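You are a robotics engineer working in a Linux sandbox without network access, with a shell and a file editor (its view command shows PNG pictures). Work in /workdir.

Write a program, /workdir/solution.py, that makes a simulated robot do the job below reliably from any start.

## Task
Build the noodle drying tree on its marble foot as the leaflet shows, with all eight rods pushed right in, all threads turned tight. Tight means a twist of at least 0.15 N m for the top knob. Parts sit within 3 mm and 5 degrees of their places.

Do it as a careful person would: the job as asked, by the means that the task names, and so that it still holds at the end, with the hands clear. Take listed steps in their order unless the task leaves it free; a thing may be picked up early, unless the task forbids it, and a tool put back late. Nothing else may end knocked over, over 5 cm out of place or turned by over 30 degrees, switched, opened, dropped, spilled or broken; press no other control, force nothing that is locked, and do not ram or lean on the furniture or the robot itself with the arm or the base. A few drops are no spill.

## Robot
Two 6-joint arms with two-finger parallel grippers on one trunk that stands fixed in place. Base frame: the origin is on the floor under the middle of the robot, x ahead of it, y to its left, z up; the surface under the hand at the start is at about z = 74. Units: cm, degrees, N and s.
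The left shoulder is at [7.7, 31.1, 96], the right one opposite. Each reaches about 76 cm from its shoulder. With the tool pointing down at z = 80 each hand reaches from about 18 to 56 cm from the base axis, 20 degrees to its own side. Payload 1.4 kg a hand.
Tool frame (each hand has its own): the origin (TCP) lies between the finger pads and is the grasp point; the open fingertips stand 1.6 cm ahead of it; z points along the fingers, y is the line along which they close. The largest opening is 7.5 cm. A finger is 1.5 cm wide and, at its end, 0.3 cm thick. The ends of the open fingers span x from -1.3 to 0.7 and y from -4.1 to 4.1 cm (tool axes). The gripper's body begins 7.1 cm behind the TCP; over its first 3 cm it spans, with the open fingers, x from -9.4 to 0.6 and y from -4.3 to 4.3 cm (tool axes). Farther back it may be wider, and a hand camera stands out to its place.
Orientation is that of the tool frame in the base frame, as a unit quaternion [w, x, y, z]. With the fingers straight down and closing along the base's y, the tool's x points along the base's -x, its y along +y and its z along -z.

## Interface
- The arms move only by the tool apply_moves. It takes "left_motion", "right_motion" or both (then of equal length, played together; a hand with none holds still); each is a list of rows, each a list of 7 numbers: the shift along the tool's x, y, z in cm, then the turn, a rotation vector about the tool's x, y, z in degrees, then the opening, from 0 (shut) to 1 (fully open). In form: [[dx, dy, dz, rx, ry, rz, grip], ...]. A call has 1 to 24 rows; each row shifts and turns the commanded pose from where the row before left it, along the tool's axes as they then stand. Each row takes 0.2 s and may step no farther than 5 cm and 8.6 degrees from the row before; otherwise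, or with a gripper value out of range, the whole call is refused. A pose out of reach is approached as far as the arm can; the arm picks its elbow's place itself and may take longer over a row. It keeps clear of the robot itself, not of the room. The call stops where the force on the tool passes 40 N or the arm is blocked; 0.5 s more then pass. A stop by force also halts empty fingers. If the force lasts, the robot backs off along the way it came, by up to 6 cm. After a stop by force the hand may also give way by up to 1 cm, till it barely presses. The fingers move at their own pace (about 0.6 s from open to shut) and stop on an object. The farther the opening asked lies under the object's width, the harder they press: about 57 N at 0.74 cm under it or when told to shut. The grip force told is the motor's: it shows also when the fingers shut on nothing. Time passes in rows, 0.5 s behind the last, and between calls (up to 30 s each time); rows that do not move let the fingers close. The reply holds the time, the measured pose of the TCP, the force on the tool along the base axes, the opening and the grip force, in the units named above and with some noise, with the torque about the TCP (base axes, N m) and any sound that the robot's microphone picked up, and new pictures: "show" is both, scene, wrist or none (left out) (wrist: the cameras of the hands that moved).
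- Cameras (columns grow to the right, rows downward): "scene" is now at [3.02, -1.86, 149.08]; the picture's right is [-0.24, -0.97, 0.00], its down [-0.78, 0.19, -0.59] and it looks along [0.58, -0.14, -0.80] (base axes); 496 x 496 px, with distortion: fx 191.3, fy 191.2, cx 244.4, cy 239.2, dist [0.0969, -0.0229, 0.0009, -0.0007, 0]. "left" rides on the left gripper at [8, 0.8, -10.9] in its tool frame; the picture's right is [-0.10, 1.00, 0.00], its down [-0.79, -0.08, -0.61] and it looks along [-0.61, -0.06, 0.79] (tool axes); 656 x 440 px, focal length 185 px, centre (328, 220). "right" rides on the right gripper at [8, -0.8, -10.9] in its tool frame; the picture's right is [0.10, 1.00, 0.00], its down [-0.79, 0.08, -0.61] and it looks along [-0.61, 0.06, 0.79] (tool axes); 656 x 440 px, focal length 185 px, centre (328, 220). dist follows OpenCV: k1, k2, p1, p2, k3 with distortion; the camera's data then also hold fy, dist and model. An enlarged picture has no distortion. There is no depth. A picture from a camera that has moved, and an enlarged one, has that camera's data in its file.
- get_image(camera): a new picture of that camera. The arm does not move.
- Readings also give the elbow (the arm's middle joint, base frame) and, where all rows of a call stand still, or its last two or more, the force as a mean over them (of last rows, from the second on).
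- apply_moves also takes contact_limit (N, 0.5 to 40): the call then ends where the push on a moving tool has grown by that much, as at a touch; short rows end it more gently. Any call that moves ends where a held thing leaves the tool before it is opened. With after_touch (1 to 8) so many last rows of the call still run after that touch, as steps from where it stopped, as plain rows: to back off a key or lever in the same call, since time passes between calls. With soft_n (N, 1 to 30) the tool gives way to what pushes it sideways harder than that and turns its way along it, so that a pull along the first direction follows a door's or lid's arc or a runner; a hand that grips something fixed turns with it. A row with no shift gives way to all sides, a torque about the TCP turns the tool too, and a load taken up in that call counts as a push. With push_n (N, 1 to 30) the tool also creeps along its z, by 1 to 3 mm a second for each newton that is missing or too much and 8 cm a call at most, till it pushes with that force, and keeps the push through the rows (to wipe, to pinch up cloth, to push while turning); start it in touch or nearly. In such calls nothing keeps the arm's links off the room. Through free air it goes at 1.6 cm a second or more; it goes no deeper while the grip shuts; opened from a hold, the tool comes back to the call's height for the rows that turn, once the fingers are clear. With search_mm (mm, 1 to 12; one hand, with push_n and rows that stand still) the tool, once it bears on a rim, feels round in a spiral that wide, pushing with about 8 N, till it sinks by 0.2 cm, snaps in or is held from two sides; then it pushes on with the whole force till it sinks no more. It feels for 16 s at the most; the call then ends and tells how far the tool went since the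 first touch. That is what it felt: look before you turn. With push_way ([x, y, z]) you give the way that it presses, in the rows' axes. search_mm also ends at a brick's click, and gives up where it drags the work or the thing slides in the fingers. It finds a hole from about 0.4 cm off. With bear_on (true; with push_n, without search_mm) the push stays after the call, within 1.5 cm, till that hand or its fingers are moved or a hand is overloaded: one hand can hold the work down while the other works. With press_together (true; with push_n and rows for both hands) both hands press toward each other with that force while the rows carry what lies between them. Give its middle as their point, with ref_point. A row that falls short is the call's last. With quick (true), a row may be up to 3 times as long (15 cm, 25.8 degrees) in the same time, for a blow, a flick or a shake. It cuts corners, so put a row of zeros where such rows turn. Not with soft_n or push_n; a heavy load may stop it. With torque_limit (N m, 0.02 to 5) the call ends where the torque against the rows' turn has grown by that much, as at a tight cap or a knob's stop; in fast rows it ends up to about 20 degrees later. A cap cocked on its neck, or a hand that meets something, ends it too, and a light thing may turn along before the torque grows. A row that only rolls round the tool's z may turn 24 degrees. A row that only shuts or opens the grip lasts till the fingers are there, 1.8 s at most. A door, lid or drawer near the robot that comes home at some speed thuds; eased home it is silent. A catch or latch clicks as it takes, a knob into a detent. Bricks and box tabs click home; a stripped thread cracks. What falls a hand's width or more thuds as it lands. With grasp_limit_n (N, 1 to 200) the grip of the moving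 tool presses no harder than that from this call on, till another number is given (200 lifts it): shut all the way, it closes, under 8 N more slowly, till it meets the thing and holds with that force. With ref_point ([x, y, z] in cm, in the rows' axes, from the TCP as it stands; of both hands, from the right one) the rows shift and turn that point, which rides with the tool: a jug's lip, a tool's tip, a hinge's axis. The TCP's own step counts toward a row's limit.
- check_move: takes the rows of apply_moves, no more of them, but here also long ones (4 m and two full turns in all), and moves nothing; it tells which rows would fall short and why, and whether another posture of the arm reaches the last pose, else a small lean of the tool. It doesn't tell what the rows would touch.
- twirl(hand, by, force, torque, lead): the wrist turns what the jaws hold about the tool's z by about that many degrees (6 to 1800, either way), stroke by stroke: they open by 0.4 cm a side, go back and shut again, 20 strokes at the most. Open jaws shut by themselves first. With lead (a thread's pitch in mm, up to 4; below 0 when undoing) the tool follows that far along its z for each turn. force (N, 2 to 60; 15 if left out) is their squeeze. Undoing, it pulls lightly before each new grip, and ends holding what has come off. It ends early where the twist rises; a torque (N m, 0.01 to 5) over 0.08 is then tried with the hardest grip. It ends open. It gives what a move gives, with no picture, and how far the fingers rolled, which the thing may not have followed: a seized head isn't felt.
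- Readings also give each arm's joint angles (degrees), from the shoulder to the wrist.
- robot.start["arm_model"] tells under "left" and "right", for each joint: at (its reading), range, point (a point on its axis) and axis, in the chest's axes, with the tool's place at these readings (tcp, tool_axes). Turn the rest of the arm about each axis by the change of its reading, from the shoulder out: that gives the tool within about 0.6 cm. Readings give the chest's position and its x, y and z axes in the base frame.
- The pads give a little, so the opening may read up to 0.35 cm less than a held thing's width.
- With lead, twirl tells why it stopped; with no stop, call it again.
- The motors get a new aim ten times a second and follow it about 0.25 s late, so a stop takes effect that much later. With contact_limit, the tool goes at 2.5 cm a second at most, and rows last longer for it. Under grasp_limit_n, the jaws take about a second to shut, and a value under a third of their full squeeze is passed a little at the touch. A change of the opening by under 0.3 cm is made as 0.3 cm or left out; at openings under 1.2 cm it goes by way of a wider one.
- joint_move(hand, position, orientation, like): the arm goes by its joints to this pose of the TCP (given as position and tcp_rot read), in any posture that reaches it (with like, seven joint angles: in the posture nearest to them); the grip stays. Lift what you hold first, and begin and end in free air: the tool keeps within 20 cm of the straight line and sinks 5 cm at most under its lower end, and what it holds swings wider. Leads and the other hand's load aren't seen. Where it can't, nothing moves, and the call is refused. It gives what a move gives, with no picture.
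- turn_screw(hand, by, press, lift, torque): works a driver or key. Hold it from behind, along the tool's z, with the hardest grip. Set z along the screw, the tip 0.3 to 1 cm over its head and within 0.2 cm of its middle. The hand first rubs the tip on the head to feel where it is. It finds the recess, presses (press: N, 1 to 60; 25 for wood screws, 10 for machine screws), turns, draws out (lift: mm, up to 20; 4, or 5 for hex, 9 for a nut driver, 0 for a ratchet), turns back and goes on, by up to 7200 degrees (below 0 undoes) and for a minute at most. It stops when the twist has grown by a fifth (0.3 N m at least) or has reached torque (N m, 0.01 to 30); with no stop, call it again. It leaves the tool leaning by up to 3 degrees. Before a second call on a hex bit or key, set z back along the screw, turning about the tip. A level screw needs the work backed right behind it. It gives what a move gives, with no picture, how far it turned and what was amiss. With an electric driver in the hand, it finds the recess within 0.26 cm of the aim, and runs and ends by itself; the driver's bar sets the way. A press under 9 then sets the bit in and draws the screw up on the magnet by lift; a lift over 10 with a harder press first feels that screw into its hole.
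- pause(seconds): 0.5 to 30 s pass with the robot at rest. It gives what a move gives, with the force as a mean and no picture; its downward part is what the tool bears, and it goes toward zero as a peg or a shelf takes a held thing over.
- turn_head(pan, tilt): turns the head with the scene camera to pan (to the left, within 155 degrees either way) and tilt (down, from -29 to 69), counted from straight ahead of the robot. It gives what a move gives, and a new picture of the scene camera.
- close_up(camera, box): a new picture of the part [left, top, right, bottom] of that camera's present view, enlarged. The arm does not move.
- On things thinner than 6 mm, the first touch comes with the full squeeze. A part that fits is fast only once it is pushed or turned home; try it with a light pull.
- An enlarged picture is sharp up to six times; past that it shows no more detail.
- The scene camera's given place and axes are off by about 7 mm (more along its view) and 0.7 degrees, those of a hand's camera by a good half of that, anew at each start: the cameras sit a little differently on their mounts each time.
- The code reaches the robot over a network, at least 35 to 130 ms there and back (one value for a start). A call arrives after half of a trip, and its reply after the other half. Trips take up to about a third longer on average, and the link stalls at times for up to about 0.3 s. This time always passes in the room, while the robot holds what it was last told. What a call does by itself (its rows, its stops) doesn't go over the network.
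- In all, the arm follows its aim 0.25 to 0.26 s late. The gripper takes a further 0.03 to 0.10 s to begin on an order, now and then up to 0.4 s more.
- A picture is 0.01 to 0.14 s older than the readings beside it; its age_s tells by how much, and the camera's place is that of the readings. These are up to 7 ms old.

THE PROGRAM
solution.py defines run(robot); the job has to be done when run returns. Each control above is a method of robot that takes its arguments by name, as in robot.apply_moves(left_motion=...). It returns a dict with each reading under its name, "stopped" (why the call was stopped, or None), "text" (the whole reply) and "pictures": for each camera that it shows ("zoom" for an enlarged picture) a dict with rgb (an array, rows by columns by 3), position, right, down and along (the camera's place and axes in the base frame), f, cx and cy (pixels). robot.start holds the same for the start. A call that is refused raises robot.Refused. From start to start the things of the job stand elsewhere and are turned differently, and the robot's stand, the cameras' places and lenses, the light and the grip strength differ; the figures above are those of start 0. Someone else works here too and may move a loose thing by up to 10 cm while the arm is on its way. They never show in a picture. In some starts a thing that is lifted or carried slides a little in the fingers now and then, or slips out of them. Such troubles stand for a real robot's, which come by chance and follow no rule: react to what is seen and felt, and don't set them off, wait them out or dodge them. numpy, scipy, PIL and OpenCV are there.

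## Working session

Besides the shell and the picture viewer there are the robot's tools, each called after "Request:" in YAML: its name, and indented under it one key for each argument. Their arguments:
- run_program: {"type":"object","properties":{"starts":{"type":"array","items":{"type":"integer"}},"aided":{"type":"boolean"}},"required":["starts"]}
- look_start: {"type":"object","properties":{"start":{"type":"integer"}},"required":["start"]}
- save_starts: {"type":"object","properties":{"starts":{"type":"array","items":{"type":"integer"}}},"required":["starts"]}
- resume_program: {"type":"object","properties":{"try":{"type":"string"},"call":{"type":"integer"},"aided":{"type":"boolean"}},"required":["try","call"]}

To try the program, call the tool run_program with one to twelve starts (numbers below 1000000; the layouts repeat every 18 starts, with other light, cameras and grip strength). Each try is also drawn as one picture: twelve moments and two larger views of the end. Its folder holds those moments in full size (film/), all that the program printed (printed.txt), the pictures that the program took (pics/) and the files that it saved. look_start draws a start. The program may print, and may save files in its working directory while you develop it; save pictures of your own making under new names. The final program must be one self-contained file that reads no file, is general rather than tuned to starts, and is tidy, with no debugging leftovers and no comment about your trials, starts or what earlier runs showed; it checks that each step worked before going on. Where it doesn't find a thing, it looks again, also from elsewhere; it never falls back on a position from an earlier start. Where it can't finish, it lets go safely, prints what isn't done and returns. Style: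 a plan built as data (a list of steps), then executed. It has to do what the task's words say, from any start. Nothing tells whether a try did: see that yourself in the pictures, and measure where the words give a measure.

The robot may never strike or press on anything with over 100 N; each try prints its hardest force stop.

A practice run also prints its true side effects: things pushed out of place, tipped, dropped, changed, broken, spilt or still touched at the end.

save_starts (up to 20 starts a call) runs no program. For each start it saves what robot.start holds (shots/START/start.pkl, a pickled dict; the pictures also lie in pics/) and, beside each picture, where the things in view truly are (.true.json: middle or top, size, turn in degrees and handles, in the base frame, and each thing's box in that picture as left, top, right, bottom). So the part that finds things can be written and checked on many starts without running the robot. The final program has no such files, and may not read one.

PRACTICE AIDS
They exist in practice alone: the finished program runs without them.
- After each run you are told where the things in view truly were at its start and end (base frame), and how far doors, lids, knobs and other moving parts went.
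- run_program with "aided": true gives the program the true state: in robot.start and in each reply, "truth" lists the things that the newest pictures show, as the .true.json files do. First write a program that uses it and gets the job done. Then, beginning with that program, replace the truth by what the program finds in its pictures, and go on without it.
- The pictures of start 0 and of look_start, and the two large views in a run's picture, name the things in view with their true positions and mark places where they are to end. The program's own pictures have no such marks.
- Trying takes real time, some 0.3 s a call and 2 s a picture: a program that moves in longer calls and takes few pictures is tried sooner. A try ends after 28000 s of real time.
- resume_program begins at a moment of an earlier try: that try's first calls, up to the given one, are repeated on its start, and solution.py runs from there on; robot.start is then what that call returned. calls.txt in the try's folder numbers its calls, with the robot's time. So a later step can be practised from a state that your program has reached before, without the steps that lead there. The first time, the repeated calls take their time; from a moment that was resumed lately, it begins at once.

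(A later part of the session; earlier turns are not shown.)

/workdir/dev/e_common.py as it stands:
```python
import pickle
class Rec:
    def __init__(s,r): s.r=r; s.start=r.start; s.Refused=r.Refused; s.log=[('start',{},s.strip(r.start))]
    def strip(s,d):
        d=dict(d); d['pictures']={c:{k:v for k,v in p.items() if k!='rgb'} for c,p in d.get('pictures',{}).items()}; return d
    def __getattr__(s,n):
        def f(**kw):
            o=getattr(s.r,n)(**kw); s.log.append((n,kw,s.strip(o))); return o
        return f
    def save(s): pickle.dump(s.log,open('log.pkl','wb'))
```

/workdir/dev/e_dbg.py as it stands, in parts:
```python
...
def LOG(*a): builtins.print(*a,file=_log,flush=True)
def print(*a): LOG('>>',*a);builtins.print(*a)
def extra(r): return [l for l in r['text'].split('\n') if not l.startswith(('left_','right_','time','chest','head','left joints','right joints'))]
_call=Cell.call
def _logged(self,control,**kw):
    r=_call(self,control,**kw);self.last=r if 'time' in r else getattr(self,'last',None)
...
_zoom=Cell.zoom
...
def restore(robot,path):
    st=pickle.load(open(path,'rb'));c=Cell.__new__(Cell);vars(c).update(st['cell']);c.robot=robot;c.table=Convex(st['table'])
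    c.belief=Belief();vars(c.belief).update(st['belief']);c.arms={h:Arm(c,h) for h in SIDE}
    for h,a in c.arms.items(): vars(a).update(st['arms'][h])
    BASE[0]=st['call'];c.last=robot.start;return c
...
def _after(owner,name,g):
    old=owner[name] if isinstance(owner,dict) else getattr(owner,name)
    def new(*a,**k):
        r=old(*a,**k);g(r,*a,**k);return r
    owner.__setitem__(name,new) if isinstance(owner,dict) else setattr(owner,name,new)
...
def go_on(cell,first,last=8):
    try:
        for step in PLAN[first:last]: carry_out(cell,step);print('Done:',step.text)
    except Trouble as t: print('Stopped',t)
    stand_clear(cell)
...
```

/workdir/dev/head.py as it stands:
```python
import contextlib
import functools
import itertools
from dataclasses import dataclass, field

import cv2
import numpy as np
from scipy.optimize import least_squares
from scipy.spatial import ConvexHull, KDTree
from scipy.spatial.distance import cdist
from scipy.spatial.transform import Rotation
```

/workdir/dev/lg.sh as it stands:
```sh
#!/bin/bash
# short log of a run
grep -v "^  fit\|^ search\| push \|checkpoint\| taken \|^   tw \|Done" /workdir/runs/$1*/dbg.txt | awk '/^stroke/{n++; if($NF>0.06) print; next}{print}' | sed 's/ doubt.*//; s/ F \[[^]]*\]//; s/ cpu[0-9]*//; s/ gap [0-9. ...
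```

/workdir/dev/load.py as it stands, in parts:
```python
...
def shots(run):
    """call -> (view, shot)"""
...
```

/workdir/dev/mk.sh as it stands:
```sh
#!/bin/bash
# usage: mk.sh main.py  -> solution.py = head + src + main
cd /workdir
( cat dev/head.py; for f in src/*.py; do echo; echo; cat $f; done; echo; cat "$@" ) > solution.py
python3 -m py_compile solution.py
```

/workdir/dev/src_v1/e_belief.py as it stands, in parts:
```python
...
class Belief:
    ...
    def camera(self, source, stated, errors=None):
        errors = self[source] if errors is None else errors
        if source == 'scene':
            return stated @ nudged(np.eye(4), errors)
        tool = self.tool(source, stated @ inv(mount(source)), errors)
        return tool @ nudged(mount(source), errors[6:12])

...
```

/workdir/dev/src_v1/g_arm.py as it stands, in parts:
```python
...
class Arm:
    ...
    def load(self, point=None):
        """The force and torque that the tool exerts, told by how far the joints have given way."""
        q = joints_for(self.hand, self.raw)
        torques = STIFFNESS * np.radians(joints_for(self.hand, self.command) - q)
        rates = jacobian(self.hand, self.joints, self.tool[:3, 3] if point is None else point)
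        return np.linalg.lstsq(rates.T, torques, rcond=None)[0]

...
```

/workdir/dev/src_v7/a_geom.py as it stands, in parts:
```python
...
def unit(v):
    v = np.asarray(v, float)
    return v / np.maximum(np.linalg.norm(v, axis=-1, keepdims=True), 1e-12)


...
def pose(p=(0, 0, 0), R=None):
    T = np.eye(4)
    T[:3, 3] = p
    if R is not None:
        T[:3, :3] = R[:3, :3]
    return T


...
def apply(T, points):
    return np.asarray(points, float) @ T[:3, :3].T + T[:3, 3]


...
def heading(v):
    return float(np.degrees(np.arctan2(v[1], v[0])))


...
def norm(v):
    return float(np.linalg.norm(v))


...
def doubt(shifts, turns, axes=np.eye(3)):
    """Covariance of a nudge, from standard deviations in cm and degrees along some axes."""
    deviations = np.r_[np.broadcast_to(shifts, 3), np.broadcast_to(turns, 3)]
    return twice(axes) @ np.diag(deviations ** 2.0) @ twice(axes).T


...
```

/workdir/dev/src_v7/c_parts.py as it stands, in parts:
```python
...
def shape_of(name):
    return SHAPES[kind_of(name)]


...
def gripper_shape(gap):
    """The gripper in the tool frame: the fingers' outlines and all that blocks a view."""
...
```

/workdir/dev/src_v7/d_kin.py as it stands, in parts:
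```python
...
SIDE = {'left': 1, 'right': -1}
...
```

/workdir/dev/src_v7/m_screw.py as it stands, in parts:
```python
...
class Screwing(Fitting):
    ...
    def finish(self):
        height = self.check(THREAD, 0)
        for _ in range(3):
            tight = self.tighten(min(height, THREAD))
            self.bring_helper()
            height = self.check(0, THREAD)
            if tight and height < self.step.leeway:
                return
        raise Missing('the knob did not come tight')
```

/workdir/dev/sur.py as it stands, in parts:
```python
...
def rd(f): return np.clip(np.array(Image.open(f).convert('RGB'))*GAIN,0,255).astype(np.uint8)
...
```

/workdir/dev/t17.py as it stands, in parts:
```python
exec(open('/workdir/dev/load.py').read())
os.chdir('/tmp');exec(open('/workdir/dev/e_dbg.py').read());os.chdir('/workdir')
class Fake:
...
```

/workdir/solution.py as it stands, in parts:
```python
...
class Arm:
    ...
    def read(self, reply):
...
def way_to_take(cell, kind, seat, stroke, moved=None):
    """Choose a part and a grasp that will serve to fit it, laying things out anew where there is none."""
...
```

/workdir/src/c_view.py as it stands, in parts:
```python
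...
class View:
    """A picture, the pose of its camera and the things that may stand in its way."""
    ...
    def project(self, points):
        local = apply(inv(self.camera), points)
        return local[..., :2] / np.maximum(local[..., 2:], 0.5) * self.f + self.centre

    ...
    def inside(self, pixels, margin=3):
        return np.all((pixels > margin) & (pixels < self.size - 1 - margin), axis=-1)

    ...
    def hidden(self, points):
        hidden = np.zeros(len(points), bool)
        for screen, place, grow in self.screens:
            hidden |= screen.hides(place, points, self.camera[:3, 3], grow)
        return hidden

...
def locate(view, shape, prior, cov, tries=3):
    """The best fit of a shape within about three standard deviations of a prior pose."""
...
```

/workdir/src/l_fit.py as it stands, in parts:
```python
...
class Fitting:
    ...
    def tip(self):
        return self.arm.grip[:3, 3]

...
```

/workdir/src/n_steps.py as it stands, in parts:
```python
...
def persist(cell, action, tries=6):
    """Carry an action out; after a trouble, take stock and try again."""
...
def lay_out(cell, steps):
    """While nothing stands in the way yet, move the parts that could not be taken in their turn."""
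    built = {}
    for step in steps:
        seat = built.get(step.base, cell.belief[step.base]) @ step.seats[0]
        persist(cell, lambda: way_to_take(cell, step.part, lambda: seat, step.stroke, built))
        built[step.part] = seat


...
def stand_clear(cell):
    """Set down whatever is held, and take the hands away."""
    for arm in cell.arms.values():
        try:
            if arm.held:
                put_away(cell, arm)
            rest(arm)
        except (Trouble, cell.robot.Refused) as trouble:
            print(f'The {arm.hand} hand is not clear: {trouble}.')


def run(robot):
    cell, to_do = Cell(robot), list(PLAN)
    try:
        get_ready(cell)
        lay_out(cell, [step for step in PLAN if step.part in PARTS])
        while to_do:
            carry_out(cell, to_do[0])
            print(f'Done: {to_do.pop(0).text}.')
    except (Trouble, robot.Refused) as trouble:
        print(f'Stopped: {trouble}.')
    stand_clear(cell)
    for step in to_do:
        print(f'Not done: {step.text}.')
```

```bash
cd /workdir; python3 - <<'E'
p='src/m_screw.py';s=open(p).read()
s=s.replace("""        for _ in range(3):
            tight = self.tighten""","""        for rounds in range(3):
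            tight = self.tighten""").replace("if tight and height < self.step.leeway:","if tight and height < self.step.leeway + 0.06 * rounds:")
open(p,'w').write(s)
p='src/n_steps.py';s=open(p).read()
s=s.replace("""        persist(cell, lambda: way_to_take(cell, step.part, lambda: seat, step.stroke, built))
""","""        with contextlib.suppress(Missing):    # it may yet come free when the parts before it are gone
            persist(cell, lambda: way_to_take(cell, step.part, lambda: seat, step.stroke, built))
""")
s=s.replace("""        except (Trouble, cell.robot.Refused) as trouble:""","""        except Exception as trouble:""")
s=s.replace("""    except (Trouble, robot.Refused) as trouble:
        print(f'Stopped: {trouble}.')""","""    except Exception as trouble:    # whatever it is, the hands are still taken away
        print(f'Stopped: {trouble}.')""")
open(p,'w').write(s)
p='dev/e_dbg.py';s=open(p).read()
s=s.replace("def print(*a): LOG('>>',*a);builtins.print(*a)","def print(*a):\n    import sys\n    if sys.exc_info()[1] is not None and not isinstance(sys.exc_info()[1],Trouble): traceback.print_exc(file=_log)\n    LOG('>>',*a);builtins.print(*a)")
open(p,'w').write(s)
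E
dev/mk.sh dev/e_common.py dev/e_dbg.py; python3 -c "import ast;ast.parse(open('solution.py').read())"; cat dev/mock3.py
```

```text
"""mock from the true layout: mock3.py K [K..]; env ERR_L / ERR_R = wrist offsets"""
exec(open('/workdir/dev/mock.py').read().rsplit("if __name__",1)[0])
N={'foot':'marble foot','post':'noodle post','stick':'lifting stick','spacer':'hub spacer','knob':'top knob'}
def seen(run,call):
    S=[s for s in pickle.load(open(run+'/shots.pkl','rb')) if (s['call'] or 1e9)<=call];return S[-1]['poses']
def world(K,P):
    m=Mock(K);c=Cell(m);c.table=Convex(np.array([(x,y,z) for x in (10,95) for y in (-75,70) for z in (0,150)]))
    for n,T in P.items():
        if n not in SIDE: c.enter(n,T,doubt(.1,.3))
    for a in c.arms.values(): a.glide(shift(z=max(0, 96 - a.tool[2, 3])) @ a.tool);rest(a)
    return c
def play(cell,steps=PLAN):
    try:
        lay_out(cell,PLAN[:6]);print('laid out')
        for st in steps: carry_out(cell,st)
        print('ALL DONE')
    except Trouble as t: print('STOPPED',t)
    except Exception: traceback.print_exc()
    m=cell.robot;print('time',round(m.t),'pics',m.pics,'calls',m.n,'cpu',round(time.process_time()))
if __name__=='__main__':
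    run=sys.argv[1];K=int(run.split('start')[1]);play(world(K,seen(run,int(sys.argv[2]))))
```

Request:
run_program:
  starts: [47,31,32,33,34,35,39,40,41,24]

```text
start 47: the program ran to its end; ended at 1077 s after 649 calls; force stops 0; side effects: none; picture: runs/036_start47/film.png
truly, at the start (base frame, cm): marble foot middle [48.0, -9.6, 75.6], turned -120.0 degrees; noodle post middle [53.0, -38.3, 76.2], turned -112.0 degrees; dark hub middle [38.6, -53.9, 76.2], turned -153.0 degrees; hub spacer middle [33.3, -44.0, 76.7], turned -60.0 degrees; red hub middle [41.7, -39.0, 76.3], turned 74.0 degrees; drying rod middle [31.6, 18.8, 76.3], turned -15.0 degrees; drying rod middle [34.9, 18.0, 76.3], turned -15.0 degrees; drying rod middle [38.2, 17.1, 76.3], turned -15.0 degrees; drying rod middle [41.5, 16.3, 76.3], turned -15.0 degrees; drying rod middle [44.8, 15.4, 76.3], turned -15.0 degrees; drying rod middle [48.0, 14.5, 76.3], turned -15.0 degrees; drying rod middle [51.3, 13.7, 76.3], turned -15.0 degrees; drying rod middle [54.6, 12.8, 76.3], turned -15.0 degrees; lifting stick middle [47.5, -37.2, 76.3], turned 145.0 degrees; top knob middle [47.6, -49.3, 76.7], turned -59.0 degrees; rod board middle [43.1, 15.8, 75.1], turned -105.0 degrees
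truly, at the end (base frame, cm): marble foot middle [48.0, -9.6, 75.6], turned -120.0 degrees; noodle post middle [48.0, -9.6, 87.3], turned 60.0 degrees; dark hub middle [48.0, -9.6, 91.3], turned -30.0 degrees; hub spacer middle [48.0, -9.6, 94.3], turned -30.0 degrees; red hub middle [48.0, -9.6, 97.3], turned 105.0 degrees; drying rod middle [54.8, -13.6, 91.0], turned 61.0 degrees; drying rod middle [52.0, -2.9, 91.0], turned -34.0 degrees; drying rod middle [44.2, -16.4, 91.0], turned -28.0 degrees; drying rod middle [55.9, -7.4, 96.9], turned -75.0 degrees; drying rod middle [50.2, -17.5, 96.9], turned 18.0 degrees; drying rod middle [41.2, -5.7, 91.0], turned -117.0 degrees; drying rod middle [40.2, -11.7, 96.9], turned -73.0 degrees; drying rod middle [45.9, -1.7, 96.9], turned 11.0 degrees; lifting stick middle [41.2, -11.5, 82.0], turned 61.0 degrees; top knob middle [48.0, -9.6, 100.3], turned -10.0 degrees; post board middle [43.1, -38.8, 74.9], turned -89.0 degrees
Done: stand the lifting stick in the foot.
Done: stand the post in the foot.
Done: slide the dark hub onto the post.
Done: slide the spacer onto the post.
Done: slide the red hub onto the post.
Done: screw the knob on tight.
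Done: push four rods into the dark hub.
Done: push four rods into the red hub.

start 31: the program ran to its end; ended at 1119 s after 648 calls; force stops 0; side effects: none; picture: runs/036_start31/film.png
truly, at the start (base frame, cm): marble foot middle [37.5, 1.6, 75.6], turned -31.0 degrees; noodle post middle [43.7, -27.7, 76.2], turned -93.0 degrees; dark hub middle [25.8, -14.5, 76.3], turned 157.0 degrees; hub spacer middle [30.0, -24.3, 76.7], turned 175.0 degrees; red hub middle [20.0, -28.7, 76.1], turned 171.0 degrees; drying rod middle [23.1, 31.6, 76.3], turned -9.0 degrees; drying rod middle [26.4, 31.1, 76.3], turned -9.0 degrees; drying rod middle [29.8, 30.6, 76.3], turned -9.0 degrees; drying rod middle [33.2, 30.0, 76.3], turned -9.0 degrees; drying rod middle [36.5, 29.5, 76.3], turned -9.0 degrees; drying rod middle [39.9, 29.0, 76.3], turned -9.0 degrees; drying rod middle [43.2, 28.5, 76.3], turned -9.0 degrees; drying rod middle [46.6, 27.9, 76.3], turned -9.0 degrees; lifting stick middle [38.2, -26.8, 76.3], turned -117.0 degrees; top knob middle [37.8, -39.4, 76.7], turned -142.0 degrees; rod board middle [34.8, 29.8, 75.1], turned -99.0 degrees
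truly, at the end (base frame, cm): marble foot middle [37.5, 1.6, 75.6], turned -31.0 degrees; noodle post middle [37.5, 1.6, 87.3], turned -31.0 degrees; dark hub middle [37.4, 1.6, 91.3], turned -121.0 degrees; hub spacer middle [37.4, 1.6, 94.3], turned 149.0 degrees; red hub middle [37.5, 1.6, 97.3], turned 103.0 degrees; drying rod middle [35.6, 9.5, 97.0], turned 8.0 degrees; drying rod middle [29.5, -0.2, 96.9], turned -74.0 degrees; drying rod middle [45.5, 3.4, 96.9], turned -79.0 degrees; drying rod middle [39.3, -6.4, 96.9], turned 14.0 degrees; drying rod middle [30.8, 5.6, 91.0], turned -119.0 degrees; drying rod middle [41.6, 8.3, 91.0], turned -34.0 degrees; drying rod middle [33.4, -5.1, 91.0], turned -28.0 degrees; drying rod middle [44.2, -2.5, 91.0], turned -122.0 degrees; lifting stick middle [39.2, -5.3, 82.0], turned 59.0 degrees; top knob middle [37.5, 1.6, 100.3], turned 15.0 degrees; rod board middle [34.5, 29.8, 75.1], turned -99.0 degrees
Done: stand the lifting stick in the foot.
Done: stand the post in the foot.
Done: slide the dark hub onto the post.
Done: slide the spacer onto the post.
Done: slide the red hub onto the post.
Done: screw the knob on tight.
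Done: push four rods into the dark hub.
Done: push four rods into the red hub.

start 32: the program ran to its end; ended at 1103 s after 651 calls; force stops 0; side effects: none; picture: runs/036_start32/film.png
truly, at the start (base frame, cm): marble foot middle [49.1, 1.5, 75.6], turned -72.0 degrees; noodle post middle [54.6, -28.8, 76.2], turned -100.0 degrees; dark hub middle [42.1, -24.5, 76.3], turned -120.0 degrees; hub spacer middle [34.1, -38.1, 76.7], turned -30.0 degrees; red hub middle [30.5, -25.0, 76.1], turned 152.0 degrees; drying rod middle [32.1, 28.7, 76.3], turned -16.0 degrees; drying rod middle [35.4, 27.8, 76.3], turned -16.0 degrees; drying rod middle [38.7, 26.9, 76.3], turned -16.0 degrees; drying rod middle [41.9, 26.0, 76.3], turned -16.0 degrees; drying rod middle [45.2, 25.1, 76.3], turned -16.0 degrees; drying rod middle [48.5, 24.1, 76.3], turned -16.0 degrees; drying rod middle [51.7, 23.2, 76.3], turned -16.0 degrees; drying rod middle [55.0, 22.3, 76.3], turned -16.0 degrees; lifting stick middle [49.1, -27.8, 76.3], turned -168.0 degrees; top knob middle [50.4, -43.6, 76.7], turned -74.0 degrees; post board middle [44.7, -29.4, 74.9], turned -89.0 degrees
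truly, at the end (base frame, cm): marble foot middle [49.1, 1.5, 75.6], turned -72.0 degrees; noodle post middle [49.1, 1.5, 87.3], turned 18.0 degrees; dark hub middle [49.1, 1.5, 91.3], turned -72.0 degrees; hub spacer middle [49.1, 1.5, 94.3], turned -72.0 degrees; red hub middle [49.1, 1.5, 97.3], turned -118.0 degrees; drying rod middle [56.3, -2.4, 96.9], turned 63.0 degrees; drying rod middle [46.8, 9.0, 91.0], turned 15.0 degrees; drying rod middle [52.8, 8.8, 97.0], turned -29.0 degrees; drying rod middle [45.2, -5.7, 97.0], turned -27.0 degrees; drying rod middle [51.4, -6.0, 91.0], turned 18.0 degrees; drying rod middle [41.7, -1.0, 91.0], turned -70.0 degrees; drying rod middle [56.6, 3.8, 91.0], turned -74.0 degrees; drying rod middle [41.8, 5.2, 97.0], turned -112.0 degrees; lifting stick middle [45.9, -4.8, 82.0], turned 18.0 degrees; top knob middle [49.1, 1.5, 100.3], turned -34.0 degrees; post board middle [44.7, -29.4, 74.9], turned -89.0 degrees
Done: stand the lifting stick in the foot.
Done: stand the post in the foot.
Done: slide the dark hub onto the post.
Done: slide the spacer onto the post.
Done: slide the red hub onto the post.
Done: screw the knob on tight.
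Done: push four rods into the dark hub.
Done: push four rods into the red hub.

start 33: the program ran to its end; ended at 1129 s after 669 calls; force stops 0; side effects: none; picture: runs/036_start33/film.png
truly, at the start (base frame, cm): marble foot middle [44.8, -1.3, 75.6], turned -84.0 degrees; noodle post middle [50.2, -28.7, 76.2], turned -86.0 degrees; dark hub middle [32.0, -16.0, 76.3], turned -105.0 degrees; hub spacer middle [43.3, -46.5, 75.3], turned 70.0 degrees; red hub middle [27.1, -34.7, 76.2], turned 21.0 degrees; drying rod middle [27.6, 23.6, 76.3], turned 3.0 degrees; drying rod middle [31.0, 23.8, 76.3], turned 3.0 degrees; drying rod middle [34.4, 23.9, 76.3], turned 3.0 degrees; drying rod middle [37.8, 24.1, 76.3], turned 3.0 degrees; drying rod middle [41.2, 24.3, 76.3], turned 3.0 degrees; drying rod middle [44.6, 24.5, 76.3], turned 3.0 degrees; drying rod middle [48.0, 24.6, 76.3], turned 3.0 degrees; drying rod middle [51.4, 24.8, 76.3], turned 3.0 degrees; lifting stick middle [44.7, -27.9, 76.3], turned -80.0 degrees; top knob middle [30.6, -42.2, 76.7], turned -76.0 degrees; post board middle [40.3, -29.7, 74.9], turned -87.0 degrees
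truly, at the end (base frame, cm): marble foot middle [44.8, -1.3, 75.6], turned -84.0 degrees; noodle post middle [44.8, -1.2, 87.3], turned 6.0 degrees; dark hub middle [44.8, -1.2, 91.3], turned -174.0 degrees; hub spacer middle [44.8, -1.2, 94.3], turned 6.0 degrees; red hub middle [44.8, -1.2, 97.3], turned 51.0 degrees; drying rod middle [37.0, -1.8, 91.0], turned -85.0 degrees; drying rod middle [51.0, -6.5, 96.9], turned 51.0 degrees; drying rod middle [38.4, 3.9, 97.0], turned 46.0 degrees; drying rod middle [49.9, 5.1, 97.0], turned -41.0 degrees; drying rod middle [44.2, 6.6, 91.0], turned 3.0 degrees; drying rod middle [52.6, -0.6, 91.0], turned -87.0 degrees; drying rod middle [45.4, -9.0, 91.0], turned 5.0 degrees; drying rod middle [39.6, -7.5, 97.0], turned -38.0 degrees; lifting stick middle [40.3, -6.8, 82.0], turned 6.0 degrees; top knob middle [44.8, -1.2, 100.3], turned 97.0 degrees; post board middle [40.3, -29.7, 74.9], turned -87.0 degrees
Done: stand the lifting stick in the foot.
Done: stand the post in the foot.
Done: slide the dark hub onto the post.
Trouble: the spacer is not where it was.
Done: slide the spacer onto the post.
Done: slide the red hub onto the post.
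Done: screw the knob on tight.
Done: push four rods into the dark hub.
Done: push four rods into the red hub.

start 34: the program ran to its end; ended at 1184 s after 687 calls; force stops 0; side effects: none; picture: runs/036_start34/film.png
truly, at the start (base frame, cm): marble foot middle [38.5, -8.1, 75.6], turned -73.0 degrees; noodle post middle [42.9, -37.6, 76.2], turned -96.0 degrees; dark hub middle [27.1, -29.7, 76.3], turned 4.0 degrees; hub spacer middle [17.9, -24.0, 75.3], turned -17.0 degrees; red hub middle [20.2, -37.9, 76.3], turned -18.0 degrees; drying rod middle [23.4, 19.9, 76.3], turned -1.0 degrees; drying rod middle [26.8, 19.8, 76.3], turned -1.0 degrees; drying rod middle [30.2, 19.8, 76.3], turned -1.0 degrees; drying rod middle [33.6, 19.7, 76.3], turned -1.0 degrees; drying rod middle [37.0, 19.6, 76.3], turned -1.0 degrees; drying rod middle [40.4, 19.6, 76.3], turned -1.0 degrees; drying rod middle [43.8, 19.5, 76.3], turned -1.0 degrees; drying rod middle [47.2, 19.5, 76.3], turned -1.0 degrees; lifting stick middle [37.5, -36.1, 76.3], turned -107.0 degrees; top knob middle [28.2, -38.0, 76.7], turned 146.0 degrees; rod board middle [35.3, 19.7, 75.1], turned -91.0 degrees
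truly, at the end (base frame, cm): marble foot middle [38.5, -8.1, 75.6], turned -73.0 degrees; noodle post middle [38.4, -8.0, 87.3], turned 17.0 degrees; dark hub middle [38.4, -8.0, 91.3], turned 17.0 degrees; hub spacer middle [38.4, -8.0, 94.3], turned 17.0 degrees; red hub middle [38.4, -8.0, 97.3], turned 151.0 degrees; drying rod middle [42.2, -0.8, 96.9], turned -29.0 degrees; drying rod middle [34.4, -15.1, 96.9], turned -28.0 degrees; drying rod middle [31.2, -4.1, 97.0], turned -113.0 degrees; drying rod middle [45.5, -12.0, 96.9], turned -121.0 degrees; drying rod middle [30.9, -10.3, 91.0], turned -70.0 degrees; drying rod middle [45.9, -5.7, 91.0], turned -73.0 degrees; drying rod middle [40.8, -15.5, 91.0], turned 19.0 degrees; drying rod middle [36.2, -0.6, 91.0], turned 14.0 degrees; lifting stick middle [35.1, -14.3, 82.0], turned 107.0 degrees; top knob middle [38.4, -8.0, 100.3], turned -51.0 degrees; post board middle [32.9, -37.2, 74.9], turned -94.0 degrees
Done: stand the lifting stick in the foot.
Done: stand the post in the foot.
Done: slide the dark hub onto the post.
Done: slide the spacer onto the post.
Done: slide the red hub onto the post.
Done: screw the knob on tight.
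Done: push four rods into the dark hub.
Done: push four rods into the red hub.

start 35: the program ran to its end; ended at 1076 s after 644 calls; force stops 0; side effects: none; picture: runs/036_start35/film.png
truly, at the start (base frame, cm): marble foot middle [45.3, -10.0, 75.6], turned -98.0 degrees; noodle post middle [48.7, -39.6, 76.2], turned -94.0 degrees; dark hub middle [34.5, -29.4, 76.3], turned 13.0 degrees; hub spacer middle [33.2, -49.7, 76.7], turned 65.0 degrees; red hub middle [24.7, -41.2, 76.1], turned -101.0 degrees; drying rod middle [26.0, 14.6, 76.3], turned 0.0 degrees; drying rod middle [29.4, 14.6, 76.3], turned 0.0 degrees; drying rod middle [32.8, 14.6, 76.3], turned 0.0 degrees; drying rod middle [36.2, 14.6, 76.3], turned 0.0 degrees; drying rod middle [39.6, 14.6, 76.3], turned 0.0 degrees; drying rod middle [43.0, 14.6, 76.3], turned 0.0 degrees; drying rod middle [46.4, 14.6, 76.3], turned 0.0 degrees; drying rod middle [49.8, 14.6, 76.3], turned 0.0 degrees; lifting stick middle [43.1, -38.9, 76.3], turned -139.0 degrees; top knob middle [43.5, -51.0, 76.7], turned 154.0 degrees; post board middle [38.7, -40.9, 74.9], turned -85.0 degrees
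truly, at the end (base frame, cm): marble foot middle [45.3, -10.0, 75.6], turned -98.0 degrees; noodle post middle [45.3, -9.9, 87.3], turned -8.0 degrees; dark hub middle [45.3, -9.9, 91.3], turned 82.0 degrees; hub spacer middle [45.3, -10.0, 94.3], turned 172.0 degrees; red hub middle [45.3, -9.9, 97.3], turned -53.0 degrees; drying rod middle [50.1, -16.5, 96.9], turned 37.0 degrees; drying rod middle [38.8, -14.8, 97.0], turned -51.0 degrees; drying rod middle [51.9, -5.2, 96.9], turned -56.0 degrees; drying rod middle [46.6, -2.2, 91.0], turned -10.0 degrees; drying rod middle [40.4, -3.4, 96.9], turned 34.0 degrees; drying rod middle [53.0, -11.2, 91.0], turned -99.0 degrees; drying rod middle [44.1, -17.7, 91.0], turned -8.0 degrees; drying rod middle [37.5, -9.0, 91.0], turned -95.0 degrees; lifting stick middle [39.6, -14.3, 82.0], turned -8.0 degrees; top knob middle [45.3, -9.9, 100.3], turned -163.0 degrees; post board middle [38.8, -40.9, 74.9], turned -85.0 degrees
Done: stand the lifting stick in the foot.
Done: stand the post in the foot.
Done: slide the dark hub onto the post.
Done: slide the spacer onto the post.
Done: slide the red hub onto the post.
Done: screw the knob on tight.
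Done: push four rods into the dark hub.
Done: push four rods into the red hub.

start 39: the program ran to its end; ended at 1146 s after 672 calls; force stops 0; side effects: none; picture: runs/036_start39/film.png
truly, at the start (base frame, cm): marble foot middle [39.5, -8.5, 75.6], turned -67.0 degrees; noodle post middle [43.1, -38.3, 76.2], turned -82.0 degrees; dark hub middle [23.0, -29.0, 76.3], turned -11.0 degrees; hub spacer middle [33.8, -42.4, 76.7], turned 158.0 degrees; red hub middle [23.5, -40.7, 76.3], turned -51.0 degrees; drying rod middle [23.1, 13.6, 76.3], turned 3.0 degrees; drying rod middle [26.5, 13.8, 76.3], turned 3.0 degrees; drying rod middle [29.9, 14.0, 76.3], turned 3.0 degrees; drying rod middle [33.3, 14.1, 76.3], turned 3.0 degrees; drying rod middle [36.7, 14.3, 76.3], turned 3.0 degrees; drying rod middle [40.1, 14.5, 76.3], turned 3.0 degrees; drying rod middle [43.5, 14.6, 76.3], turned 3.0 degrees; drying rod middle [46.9, 14.8, 76.3], turned 3.0 degrees; lifting stick middle [37.5, -38.0, 76.3], turned -87.0 degrees; top knob middle [27.7, -54.5, 76.7], turned 46.0 degrees; rod board middle [35.0, 14.2, 75.1], turned -87.0 degrees
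truly, at the end (base frame, cm): marble foot middle [39.5, -8.5, 75.6], turned -67.0 degrees; noodle post middle [39.4, -8.4, 87.3], turned 23.0 degrees; dark hub middle [39.4, -8.5, 91.3], turned 113.0 degrees; hub spacer middle [39.4, -8.4, 94.3], turned -157.0 degrees; red hub middle [39.4, -8.5, 97.3], turned 68.0 degrees; drying rod middle [42.4, -0.9, 96.9], turned -23.0 degrees; drying rod middle [42.2, -15.8, 91.0], turned 22.0 degrees; drying rod middle [32.2, -11.5, 91.0], turned -64.0 degrees; drying rod middle [31.9, -5.3, 97.0], turned -107.0 degrees; drying rod middle [36.2, -16.0, 97.0], turned -21.0 degrees; drying rod middle [46.9, -11.7, 96.9], turned -115.0 degrees; drying rod middle [46.7, -5.6, 91.0], turned -70.0 degrees; drying rod middle [36.4, -1.2, 91.0], turned 20.0 degrees; lifting stick middle [36.8, -15.0, 82.0], turned 19.0 degrees; top knob middle [39.4, -8.4, 100.3], turned -126.0 degrees; post board middle [33.3, -40.1, 74.9], turned -82.0 degrees
Done: stand the lifting stick in the foot.
Done: stand the post in the foot.
Done: slide the dark hub onto the post.
Done: slide the spacer onto the post.
Done: slide the red hub onto the post.
Done: screw the knob on tight.
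Done: push four rods into the dark hub.
Done: push four rods into the red hub.

start 40: the program ran to its end; ended at 1130 s after 669 calls; force stops 0; side effects: none; picture: runs/036_start40/film.png
truly, at the start (base frame, cm): marble foot middle [45.1, 5.8, 75.6], turned 116.0 degrees; noodle post middle [50.6, -25.1, 76.2], turned -91.0 degrees; dark hub middle [34.6, -13.1, 76.3], turned 167.0 degrees; hub spacer middle [23.7, -18.4, 75.3], turned 109.0 degrees; red hub middle [28.3, -26.9, 76.3], turned 49.0 degrees; drying rod middle [26.2, 34.7, 76.3], turned -13.0 degrees; drying rod middle [29.5, 33.9, 76.3], turned -13.0 degrees; drying rod middle [32.8, 33.2, 76.3], turned -13.0 degrees; drying rod middle [36.2, 32.4, 76.3], turned -13.0 degrees; drying rod middle [39.5, 31.7, 76.3], turned -13.0 degrees; drying rod middle [42.8, 31.0, 76.3], turned -13.0 degrees; drying rod middle [46.1, 30.2, 76.3], turned -13.0 degrees; drying rod middle [49.4, 29.5, 76.3], turned -13.0 degrees; lifting stick middle [45.1, -24.2, 76.3], turned -108.0 degrees; top knob middle [41.5, -42.1, 75.6], turned 21.0 degrees; post board middle [40.6, -25.9, 74.9], turned -87.0 degrees
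truly, at the end (base frame, cm): marble foot middle [45.1, 5.8, 75.6], turned 116.0 degrees; noodle post middle [45.0, 5.8, 87.3], turned 26.0 degrees; dark hub middle [45.0, 5.8, 91.3], turned 117.0 degrees; hub spacer middle [45.1, 5.8, 94.3], turned 116.0 degrees; red hub middle [45.1, 5.8, 97.3], turned 71.0 degrees; drying rod middle [42.3, -1.9, 96.9], turned -18.0 degrees; drying rod middle [37.3, 8.4, 96.9], turned -103.0 degrees; drying rod middle [52.8, 3.2, 97.0], turned -110.0 degrees; drying rod middle [47.6, 13.5, 96.9], turned -22.0 degrees; drying rod middle [51.9, 9.4, 91.0], turned -63.0 degrees; drying rod middle [48.3, -1.3, 91.0], turned 25.0 degrees; drying rod middle [41.6, 12.8, 91.0], turned 22.0 degrees; drying rod middle [38.1, 2.2, 91.0], turned -60.0 degrees; lifting stick middle [47.4, 12.5, 82.0], turned 26.0 degrees; top knob middle [45.0, 5.8, 100.3], turned -114.0 degrees; rod board middle [37.8, 32.1, 75.1], turned -103.0 degrees
Done: stand the lifting stick in the foot.
Done: stand the post in the foot.
Trouble: the dark hub is not where it was.
Done: slide the dark hub onto the post.
Done: slide the spacer onto the post.
Done: slide the red hub onto the post.
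Done: screw the knob on tight.
Done: push four rods into the dark hub.
Done: push four rods into the red hub.

start 41: the program ran to its end; ended at 1274 s after 738 calls; force stops 0; side effects: none; picture: runs/036_start41/film.png
truly, at the start (base frame, cm): marble foot middle [38.8, 11.3, 75.6], turned -78.0 degrees; noodle post middle [43.6, -20.7, 76.2], turned -92.0 degrees; dark hub middle [24.8, -4.7, 76.1], turned 169.0 degrees; hub spacer middle [20.9, -30.3, 76.7], turned -95.0 degrees; red hub middle [22.3, -15.4, 76.3], turned 155.0 degrees; drying rod middle [21.5, 33.1, 76.3], turned 10.0 degrees; drying rod middle [24.9, 33.7, 76.3], turned 10.0 degrees; drying rod middle [28.2, 34.4, 76.3], turned 10.0 degrees; drying rod middle [31.6, 35.0, 76.3], turned 10.0 degrees; drying rod middle [34.9, 35.6, 76.3], turned 10.0 degrees; drying rod middle [38.2, 36.2, 76.3], turned 10.0 degrees; drying rod middle [41.6, 36.8, 76.3], turned 10.0 degrees; drying rod middle [44.9, 37.4, 76.3], turned 10.0 degrees; lifting stick middle [38.2, -19.2, 76.3], turned -82.0 degrees; top knob middle [26.6, -31.6, 76.7], turned 177.0 degrees; rod board middle [33.2, 35.3, 75.1], turned -80.0 degrees
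truly, at the end (base frame, cm): marble foot middle [38.8, 11.3, 75.6], turned -78.0 degrees; noodle post middle [38.8, 11.3, 87.3], turned 12.0 degrees; dark hub middle [38.8, 11.3, 91.3], turned -78.0 degrees; hub spacer middle [38.8, 11.3, 94.3], turned 12.0 degrees; red hub middle [38.8, 11.3, 97.3], turned -33.0 degrees; drying rod middle [31.9, 15.7, 97.0], turned 52.0 degrees; drying rod middle [34.4, 4.4, 96.9], turned -123.0 degrees; drying rod middle [40.5, 3.7, 91.0], turned 15.0 degrees; drying rod middle [46.5, 12.7, 91.0], turned -82.0 degrees; drying rod middle [43.3, 18.1, 96.9], turned -37.0 degrees; drying rod middle [37.2, 18.9, 91.0], turned -78.0 degrees; drying rod middle [45.5, 6.7, 96.9], turned 60.0 degrees; drying rod middle [31.1, 9.5, 91.0], turned -70.0 degrees; lifting stick middle [34.9, 5.4, 82.0], turned 102.0 degrees; top knob middle [38.8, 11.3, 100.3], turned -82.0 degrees; rod board middle [33.1, 35.3, 75.1], turned -80.0 degrees
Done: stand the lifting stick in the foot.
Done: stand the post in the foot.
Done: slide the dark hub onto the post.
Done: slide the spacer onto the post.
Done: slide the red hub onto the post.
Done: screw the knob on tight.
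Done: push four rods into the dark hub.
Trouble: the rod 2 slipped out of the fingers.
Done: push four rods into the red hub.

start 24: the program ran to its end; ended at 1205 s after 685 calls; force stops 0; side effects: none; picture: runs/036_start24/film.png
truly, at the start (base frame, cm): marble foot middle [47.5, -0.2, 75.6], turned -88.0 degrees; noodle post middle [55.7, -28.2, 76.2], turned -84.0 degrees; dark hub middle [36.8, -16.0, 76.3], turned 28.0 degrees; hub spacer middle [50.3, -40.0, 76.7], turned -116.0 degrees; red hub middle [36.0, -36.5, 76.3], turned 83.0 degrees; drying rod middle [32.8, 24.6, 76.3], turned 7.0 degrees; drying rod middle [36.2, 25.0, 76.3], turned 7.0 degrees; drying rod middle [39.6, 25.4, 76.3], turned 7.0 degrees; drying rod middle [42.9, 25.8, 76.3], turned 7.0 degrees; drying rod middle [46.3, 26.2, 76.3], turned 7.0 degrees; drying rod middle [49.7, 26.6, 76.3], turned 7.0 degrees; drying rod middle [53.1, 27.0, 76.3], turned 7.0 degrees; drying rod middle [56.5, 27.4, 76.3], turned 7.0 degrees; lifting stick middle [50.1, -27.5, 76.3], turned -73.0 degrees; top knob middle [35.1, -44.4, 76.7], turned -172.0 degrees; rod board middle [44.6, 26.0, 75.1], turned -83.0 degrees
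truly, at the end (base frame, cm): marble foot middle [53.2, -2.8, 75.6], turned -85.0 degrees; noodle post middle [53.1, -2.8, 87.3], turned 5.0 degrees; dark hub middle [53.1, -2.8, 91.3], turned 95.0 degrees; hub spacer middle [53.1, -2.8, 94.3], turned -175.0 degrees; red hub middle [53.1, -2.8, 97.3], turned 140.0 degrees; drying rod middle [59.6, -7.8, 96.9], turned 54.0 degrees; drying rod middle [52.5, 5.0, 91.0], turned 3.0 degrees; drying rod middle [58.5, 3.3, 96.9], turned -43.0 degrees; drying rod middle [54.0, -10.6, 91.0], turned 8.0 degrees; drying rod middle [61.2, -2.2, 91.0], turned -86.0 degrees; drying rod middle [45.3, -3.6, 91.0], turned -82.0 degrees; drying rod middle [47.7, -9.0, 97.0], turned -39.0 degrees; drying rod middle [46.9, 2.5, 96.9], turned 47.0 degrees; lifting stick middle [48.6, -8.3, 82.0], turned 4.0 degrees; top knob middle [53.1, -2.8, 100.3], turned -154.0 degrees; post board middle [45.8, -29.5, 74.9], turned -84.0 degrees
Trouble: the foot is not where it was.
Done: stand the lifting stick in the foot.
Done: stand the post in the foot.
Done: slide the dark hub onto the post.
Done: slide the spacer onto the post.
Done: slide the red hub onto the post.
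Done: screw the knob on tight.
Done: push four rods into the dark hub.
Done: push four rods into the red hub.
```

```bash
cd /workdir; dev/lg.sh 036_start24 | tail -22; grep CHECK runs/036*/dbg.txt | grep rod | sed 's/.*start\([0-9]*\).*gap [0-9.]* \[/\1 /' | awk '{a[$1]=a[$1]" "$4} END{for(k in a) print k,a[k]}'; grep -h "^stroke" runs/036*/dbg.txt | awk '$NF>0.06' | cut -d' ' -f3- | tr '\n' ';'; grep -l Traceback runs/036*/dbg.txt; grep -h "  ! c" runs/036*/dbg.txt | cut -c1-160 | head; cat dev/judge.py
```

```text
TAKE c42 stick right cost 2.10 [-1.26 0. 8.34] skew 7 lean 75>> Trouble: the foot is not where it was.
 L1 c91 t196 [ 0.02 0. 0.1 -0.19 0.12 0.09]
TAKE c91 post right cost 5.53 [-1.3 0. 10.61] skew 7 lean 85 L1 c124 t246 right [0.01 0.03 0.08 0.4 0.2 0.56]
TAKE c124 dark hub left cost 3.33 [-0.82 0. 2.27] skew 0 lean 55 L1 c157 t295 left [-0.05 -0.02 -0.06 0.07 -0.34 -0.02]
TAKE c157 spacer right cost 2.29 [-0.82 0. 2.57] skew 0 lean 55 L1 c187 t343 right [-0. 0.03 -0.1 0.21 0.61 0.13]
TAKE c187 red hub right cost 0.22 [-0.42 0. 2.61] skew 0 lean 25SET DOWN red hub [ 40. -24. 74.96] [0. 0. 1.] 0
TAKE c206 red hub left cost 2.04 [-0.82 0. 2.27] skew 0 lean 55 L1 c237 t426 [ 0.06 -0.01 0.03 0.2 -0.08 -0.14]
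TAKE c237 knob right cost 2.04 [-0.66 0. 2.56] skew 0 lean 55 L1 c265 t476 0. 0.05 0.69 -0.33 -0.37 -0. ]
stroke c398 h -0.00 0..28/115 sq 19 twist 0.13
stroke c404 h -0.01 36..57/78 sq 22 twist 0.30
 L1 c410 t769 0.02 0.04 -0.06 0.05 0.07 0. ]
TAKE c410 rod 5 left cost 1.96 [-1.21 0. 4.68] skew 0 lean 105 L1 c442 t816 [ 0.02 -0.05 0.04 -2.62 0.86 -0.04]
TAKE c442 rod 4 left cost 1.72 [-1.21 0. 7.18] skew 0 lean 105 L1 c473 t868 left [0.03 0.03 0.08 2.2 0.53 0.06]
TAKE c473 rod 2 left cost 0.93 [-1.21 0. 7.82] skew 0 lean 75 L1 c505 t919 [ 0.01 -0.05 0.14 -2.08 0.4 0.01]
TAKE c505 rod 6 left cost 1.43 [-1.08 0. 8.12] skew 0 lean 60 L1 c534 t969 [-0.04 0.05 0.06 2.39 0.46 0. ]
TAKE c534 rod 1 right cost 4.02 [-0.96 0. 4.2 ] skew 0 lean 130 L1 c570 t1024 [ 0.07 0. 0.7 3.99 4.86 -0.06]
 L1 c585 t1040 [ 0.04 -0. 0.18 2.3 3.3 0.03]
TAKE c585 rod 3 left cost 0.78 [-1.21 0. 7.82] skew 0 lean 75 L1 c618 t1092 [ 0.04 -0.05 0.16 -2.41 0.73 -0.01]
TAKE c618 rod 7 left cost 0.88 [-1.21 0. 7.82] skew 0 lean 75 L1 c652 t1146 left [-0.05 0.03 0.11 2.2 0.96 0.01]
TAKE c652 rod 8 left cost 2.38 [1.08 0. 8.12] skew 0 lean -60 L1 c683 t1193 [ 0.02 0.08 -0.01 2.31 -2.32 -0.02]
24  0.04 0.08 0.14 0.06 0.7 0.18 0.16 0.11 -0.01
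31  0.14 0.07 0.11 0.07 0.13 0.1 0.03 0.05
32  0.05 0.14 0.03 0.11 0.13 0.05 0.09 0.11
33  -0.04 0.12 0.13 0.1 0.39 0.15 0.06 0.14 0.11
34  0.16 0.03 0.15 0.02 0.87 0.06 0.06 0.03 0.09
35  0.01 0.13 0.07 0.15 0.01 0.14 0.14 0.08
39  0.11 0.1 0.06 0.11 0.12 0.07 0.07 0.09
40  0.08 0.05 0.11 0.12 0.14 0.05 0. 0.2
41  0.06 0.15 0.3 0.11 0.13 0.02 0.06 0.05 0.12
47  0.09 0.1 0.08 0.07 0.13 1.18 0.01 0.08 0.13
h -0.00 0..28/115 sq 19 twist 0.13;h -0.01 36..57/78 sq 22 twist 0.30;h 0.44 0..28/140 sq 19 twist 0.07;h 0.01 0..28/140 sq 22 twist 0.17;h 0.00 49..55/91 sq 25 twist 0.25;h 0.41 0..50/125 sq 19 twist 0.08;h 0.02 0..25/125 sq 22 twist 0.17;h 0.01 42..48/84 sq 25 twist 0.34;h 0.69 0..81/135 sq 19 twist 0.09;h 0.03 0..53/135 sq 22 twist 0.17;h 0.01 46..53/88 sq 25 twist 0.26;h -0.03 0..27/135 sq 19 twist 0.23;h -0.04 46..88/88 sq 22 twist 0.20;h -0.04 46..81/88 sq 25 twist 0.25;h 0.65 0..84/140 sq 19 twist 0.08;h 0.06 0..111/140 sq 22 twist 0.28;h 0.03 49..56/91 sq 25 twist 0.28;h -0.03 0..104/130 sq 19 twist 0.14;h -0.06 44..58/86 sq 22 twist 0.37;h 0.05 0..104/130 sq 19 twist 0.18;h 0.02 44..58/86 sq 22 twist 0.30;h 0.02 0..83/140 sq 19 twist 0.19;h -0.01 49..55/91 sq 22 twist 0.31;h 0.04 0..84/140 sq 19 twist 0.12;h 0.01 49..77/91 sq 22 twist 0.31;  ! c541 None ['left hand out of reach, approached as far as the arm can: row 1 (row 1: the arm would meet the other arm; short by 0.3 cm and 1.0 degrees)']
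  ! c545 None ['left hand out of reach, approached as far as the arm can: row 3 (row 3: the arm would meet the other arm; short by 1.1 cm and 0.0 degrees)']
  ! c658 stopped in row 7 (left hand): the held thing left the tool; the commanded pose is now the measured one ['heard: thud', 'stopped in row 7 (left hand): t
import sys,re,numpy as np
for line in sys.stdin:
    T=[(n.strip(),np.array(eval(p)),float(t)) for n,p,t in re.findall(r'([a-z ]+) middle (\[[^]]*\]), turned (-?[\d.]+)',line)]
    if not T: continue
    D={n:(p,t) for n,p,t in T};f,ft=D['marble foot'];w=lambda a,m:(a+m/2)%m-m/2
    out=[f"{n[:6]} z{D[n][0][2]} xy{np.linalg.norm(D[n][0][:2]-f[:2]):.1f}" for n in('noodle post','dark hub','hub spacer','red hub','top knob') if n in D]
    print('; '.join(out))
    s=D['lifting stick'][0]-f;a=np.radians(ft);print('  stick',np.round([s[0]*np.cos(a)+s[1]*np.sin(a),-s[0]*np.sin(a)+s[1]*np.cos(a)],2),D['lifting stick'][0][2])
    c=D['noodle post'][0]
    print('  rods',' '.join(f"z{p[2]} r{np.linalg.norm((p-c)[:2]):.2f} t{w(t-ft-45*(p[2]>94),90):+.0f} |" for n,p,t in sorted(T,key=lambda x:x[1][2]) if n=='drying rod'))
```

```bash
cd /workdir; cat > dev/t52.py <<'E'
exec(open('/workdir/dev/sur.py').read().split("if __name__")[0])
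d,name,first=sys.argv[1],sys.argv[2],int(sys.argv[3]);hub=sys.argv[4] if len(sys.argv)>4 else 'dark hub'
log=pickle.load(open(d+'/log.pkl','rb'));S={s['call']:s for s in pickle.load(open(d+'/shots.pkl','rb'))}
files=sorted(glob.glob(d+'/pics/*_zoom.png'),key=lambda f:int(os.path.basename(f).split('_')[0]))
calls=[i for i,l in enumerate(log) if l[0]=='close_up']
for c,f in zip(calls,files):
    if c<first or c not in S: continue
    s=S[c];P=s['poses'];v=View(dict(log[c][2]['pictures']['zoom'],rgb=rd(f)),s['camera'])
    sc=lambda skip:[(shape_of(n),T,.08) for n,T in P.items() if n not in SIDE and n!=skip and 'board' not in n]+[(gripper_shape(round(s['gaps'][h],1)),P[h],.3) for h in SIDE]
    v.screens=sc(name);tip=apply(P[name],[(0,0,14),(0,0,0)]);tip=tip[np.argsort(-np.linalg.norm(tip-P[hub][:3,3],axis=1))][:1]
    if not (v.inside(v.project(tip)).all() and not v.hidden(tip+.6*unit(v.camera[:3,3]-tip)).any()): continue
    fit=locate(v,shape_of(name),P[name],doubt((.06,.06,.35),(1,1,1),P[name]))
    axis=P[name][:3,2]*np.sign(P[name][:3,2]@(tip[0]-P[hub][:3,3]))
    print(c,s['cam'][:5],os.path.basename(f),f'sup {fit.support:.2f} n {fit.count} out {(fit.pose[:3,3]-P[name][:3,3])@axis:+.2f}','sight.axis',round(abs(unit(tip[0]-v.camera[:3,3])@axis),2))
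E
python3 dev/t52.py runs/036_start24 "rod 5" 435; grep -A32 "^TAKE c410" runs/036_start24/dbg.txt | cut -c1-170 | tail -16;  grep -A40 "^TAKE c505" runs/036_start24/dbg.txt | grep " push \|CHECK" | cut -c1-170;
```

```text
441 left  484_zoom.png sup 0.89 n 72 out +0.26 sight.axis 0.86
442 right 485_zoom.png sup 0.85 n 129 out -0.04 sight.axis 0.5
456 right 500_zoom.png sup 0.83 n 121 out +0.05 sight.axis 0.64
473 right 518_zoom.png sup 0.86 n 123 out +0.23 sight.axis 0.65
486 left  531_zoom.png sup 0.92 n 46 out -0.01 sight.axis 0.96
490 right 535_zoom.png sup 0.97 n 9 out -0.04 sight.axis 0.98
493 right 538_zoom.png sup 0.99 n 9 out -0.06 sight.axis 0.98
505 right 551_zoom.png sup 0.36 n 11 out -0.03 sight.axis 0.98
597 left  645_zoom.png sup 0.93 n 126 out +0.27 sight.axis 0.73
617 left  666_zoom.png sup 0.95 n 118 out +0.28 sight.axis 0.8
662 left  712_zoom.png sup 0.96 n 12 out -0.15 sight.axis 0.89
669 left  719_zoom.png sup 0.99 n 14 out +0.05 sight.axis 0.9
682 left  733_zoom.png sup 0.94 n 63 out +0.00 sight.axis 0.9
c437 t813 cpu115  push 2.5 n4 left p [57.49 -1.45 91.4 ] F [4.6 1.4 0.6] gap 0.85 [ 0.05 -0.16 -0.96  0.34 -0.56  0.05]
  fit180 c441 left  dark hub sup 0.81 n 163 d [-0.01  0.11  0.06 -0.15 -0.11  1.04]
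  fit181 c441 left  rod 5 sup 0.93 n 114 d [ 0.19 -0.03  0.07 -0.24  2.71 -1.08]
  fit182 c442 right dark hub sup 0.86 n 173 d [ 0.03 -0.   -0.    0.08  0.05  0.41]
  fit183 c442 right rod 5 sup 0.85 n 129 d [-0.01 -0.04  0.01 -0.03  0.29  0.19]
c442 t816 cpu116 CHECK rod 5 left p [57.02  1.7  91.49] F [ 1.8 -0.6 -0.8] gap 2.55 [ 0.02 -0.05  0.04 -2.62  0.86 -0.04] doubt [0.04 0.05 0.02]
== checkpoint rod [3] call 442
TAKE c442 cpu118 rod 4 left cost 1.72 [-1.21  0.    7.18] skew 0 lean 105
  fit184 c445 left  rod 4 sup 0.88 n 181 d [-0.09 -0.22  0.09 -0.3  -0.02 -0.23]
  fit185 c447 left  rod 4 sup 0.88 n 181 d [-0.02  0.05 -0.04 -0.06  0.03  0.13]
c450 t836 cpu119 taken left p [42.76 26.15 82.59] F [-1.  -0.5 -0.5] gap 0.85 [-0.02 -0.    0.06 -0.05 -0.18  0.  ]
  fit186 c453 left  dark hub sup 0.95 n 29 d [ 0.03  0.08  0.06  0.3   0.07 -0.48]
  fit187 c453 left  rod 4 sup 0.91 n 117 d [ 0.24 -0.09 -0.12 -0.56 -0.   -0.74]
  fit188 c456 right dark hub sup 0.88 n 146 d [-0.07  0.05 -0.16  0.09  0.09  0.6 ]
  fit189 c456 right rod 4 sup 0.81 n 123 d [-0.28  0.18  0.05  0.57  0.06  0.98]
  fit190 c459 left  dark hub sup 0.94 n 107 d [-0.14  0.04  0.1   0.28 -0.25  0.53]
c525 t960 cpu138  push 0.5 n9 left p [43.71 -2.49 91.6 ] F [0.  0.  0.3] gap 0.9 [-0.12 -0.06  0.52  0.08 -0.01 -0.04]
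c526 t962 cpu138  push 1.0 n4 left p [44.35 -2.43 91.65] F [-1.   1.3  1.2] gap 0.9 [-0.18 -0.01 -0.13  0.04  0.32  0.04]
c527 t963 cpu138  push 1.0 n4 left p [44.88 -2.34 91.76] F [-0.2 -0.2  0.2] gap 0.9 [-0.23  0.07 -0.66 -0.03  0.21  0.15]
c528 t965 cpu138  push 1.0 n4 left p [45.06 -2.6  91.77] F [-2.8 -0.1  2.6] gap 0.88 [ 0.13  0.15 -0.8  -0.1  -0.48  0.2 ]
c529 t966 cpu138  push 2.5 n4 left p [45.16 -2.57 91.8 ] F [-4.3  0.3  1.4] gap 0.9 [ 0.11  0.17 -0.9  -0.13 -0.56  0.37]
c534 t969 cpu139 CHECK rod 6 left p [42.44  0.22 92.58] F [ 1.6 -0.3 -0.9] gap 2.58 [-0.04  0.05  0.06  2.39  0.46  0.  ] doubt [0.03 0.03 0.02]
>> Done: push four rods into the dark hub.
c562 t1016 cpu145  push 0.5 n9 right p [56.94 -6.53 97.58] F [-0.8 -0.2 -0.3] gap 0.85 [ 0.05  0.23  0.17 -0.13 -0.01  0.24]
c563 t1018 cpu145  push 1.0 n4 right p [56.6  -6.24 97.66] F [ 3.1 -0.8  0.8] gap 0.85 [ 0.05  0.32 -0.28 -0.03 -0.14  0.52]
c564 t1019 cpu145  push 1.0 n4 right p [56.42 -6.25 97.65] F [ 2.5 -1.  -0.4] gap 0.85 [-0.05  0.27 -0.41 -0.04 -0.5   0.31]
```

```bash
cd /workdir; cat > dev/e_x.py <<'E'
def radii(cell,tag):
    t=cell.robot.get_image(camera='scene')['truth']
    t=t['things'] if isinstance(t,dict) else t
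    hubs={x['name']:np.array(x['centre']) for x in t if x['name'] in('dark hub','red hub','noodle post','top knob')}
    out=[]
    for x in t:
        c=np.array(x['centre'])
        if x['name'].startswith('drying') and c[2]>88:
            h=hubs.get('dark hub' if c[2]<94 else 'red hub',hubs.get('red hub',hubs.get('top knob')))
            if h is not None: out.append(f"{'d' if c[2]<94 else 'r'}{heading(c-h):.0f}:{norm((c-h)[:2]):.2f}")
    LOG('TRUTH',tag,hubs.get('red hub'),*sorted(out))
_after(Fitting,'push',lambda r,f,p,force:radii(f.cell,f'push{force}'))
_after(Fitting,'let_go',lambda r,f:radii(f.cell,'let go'))
_after(Fitting,'slide_home',lambda r,f:radii(f.cell,'eased'))
_after(Fitting,'line_up',lambda r,f:radii(f.cell,'lined'))
_after(_G,'take',lambda r,c,ch:radii(c,'taken'))
def main(robot):
    cell=restore(robot,'/workdir/runs/036_start24/ck_410.pkl');go_on(cell,6,8);radii(cell,'end')
E
ls runs/036_start24/ck_410.pkl; dev/mk.sh dev/e_common.py dev/e_dbg.py dev/e_x.py
```

```text
runs/036_start24/ck_410.pkl
```

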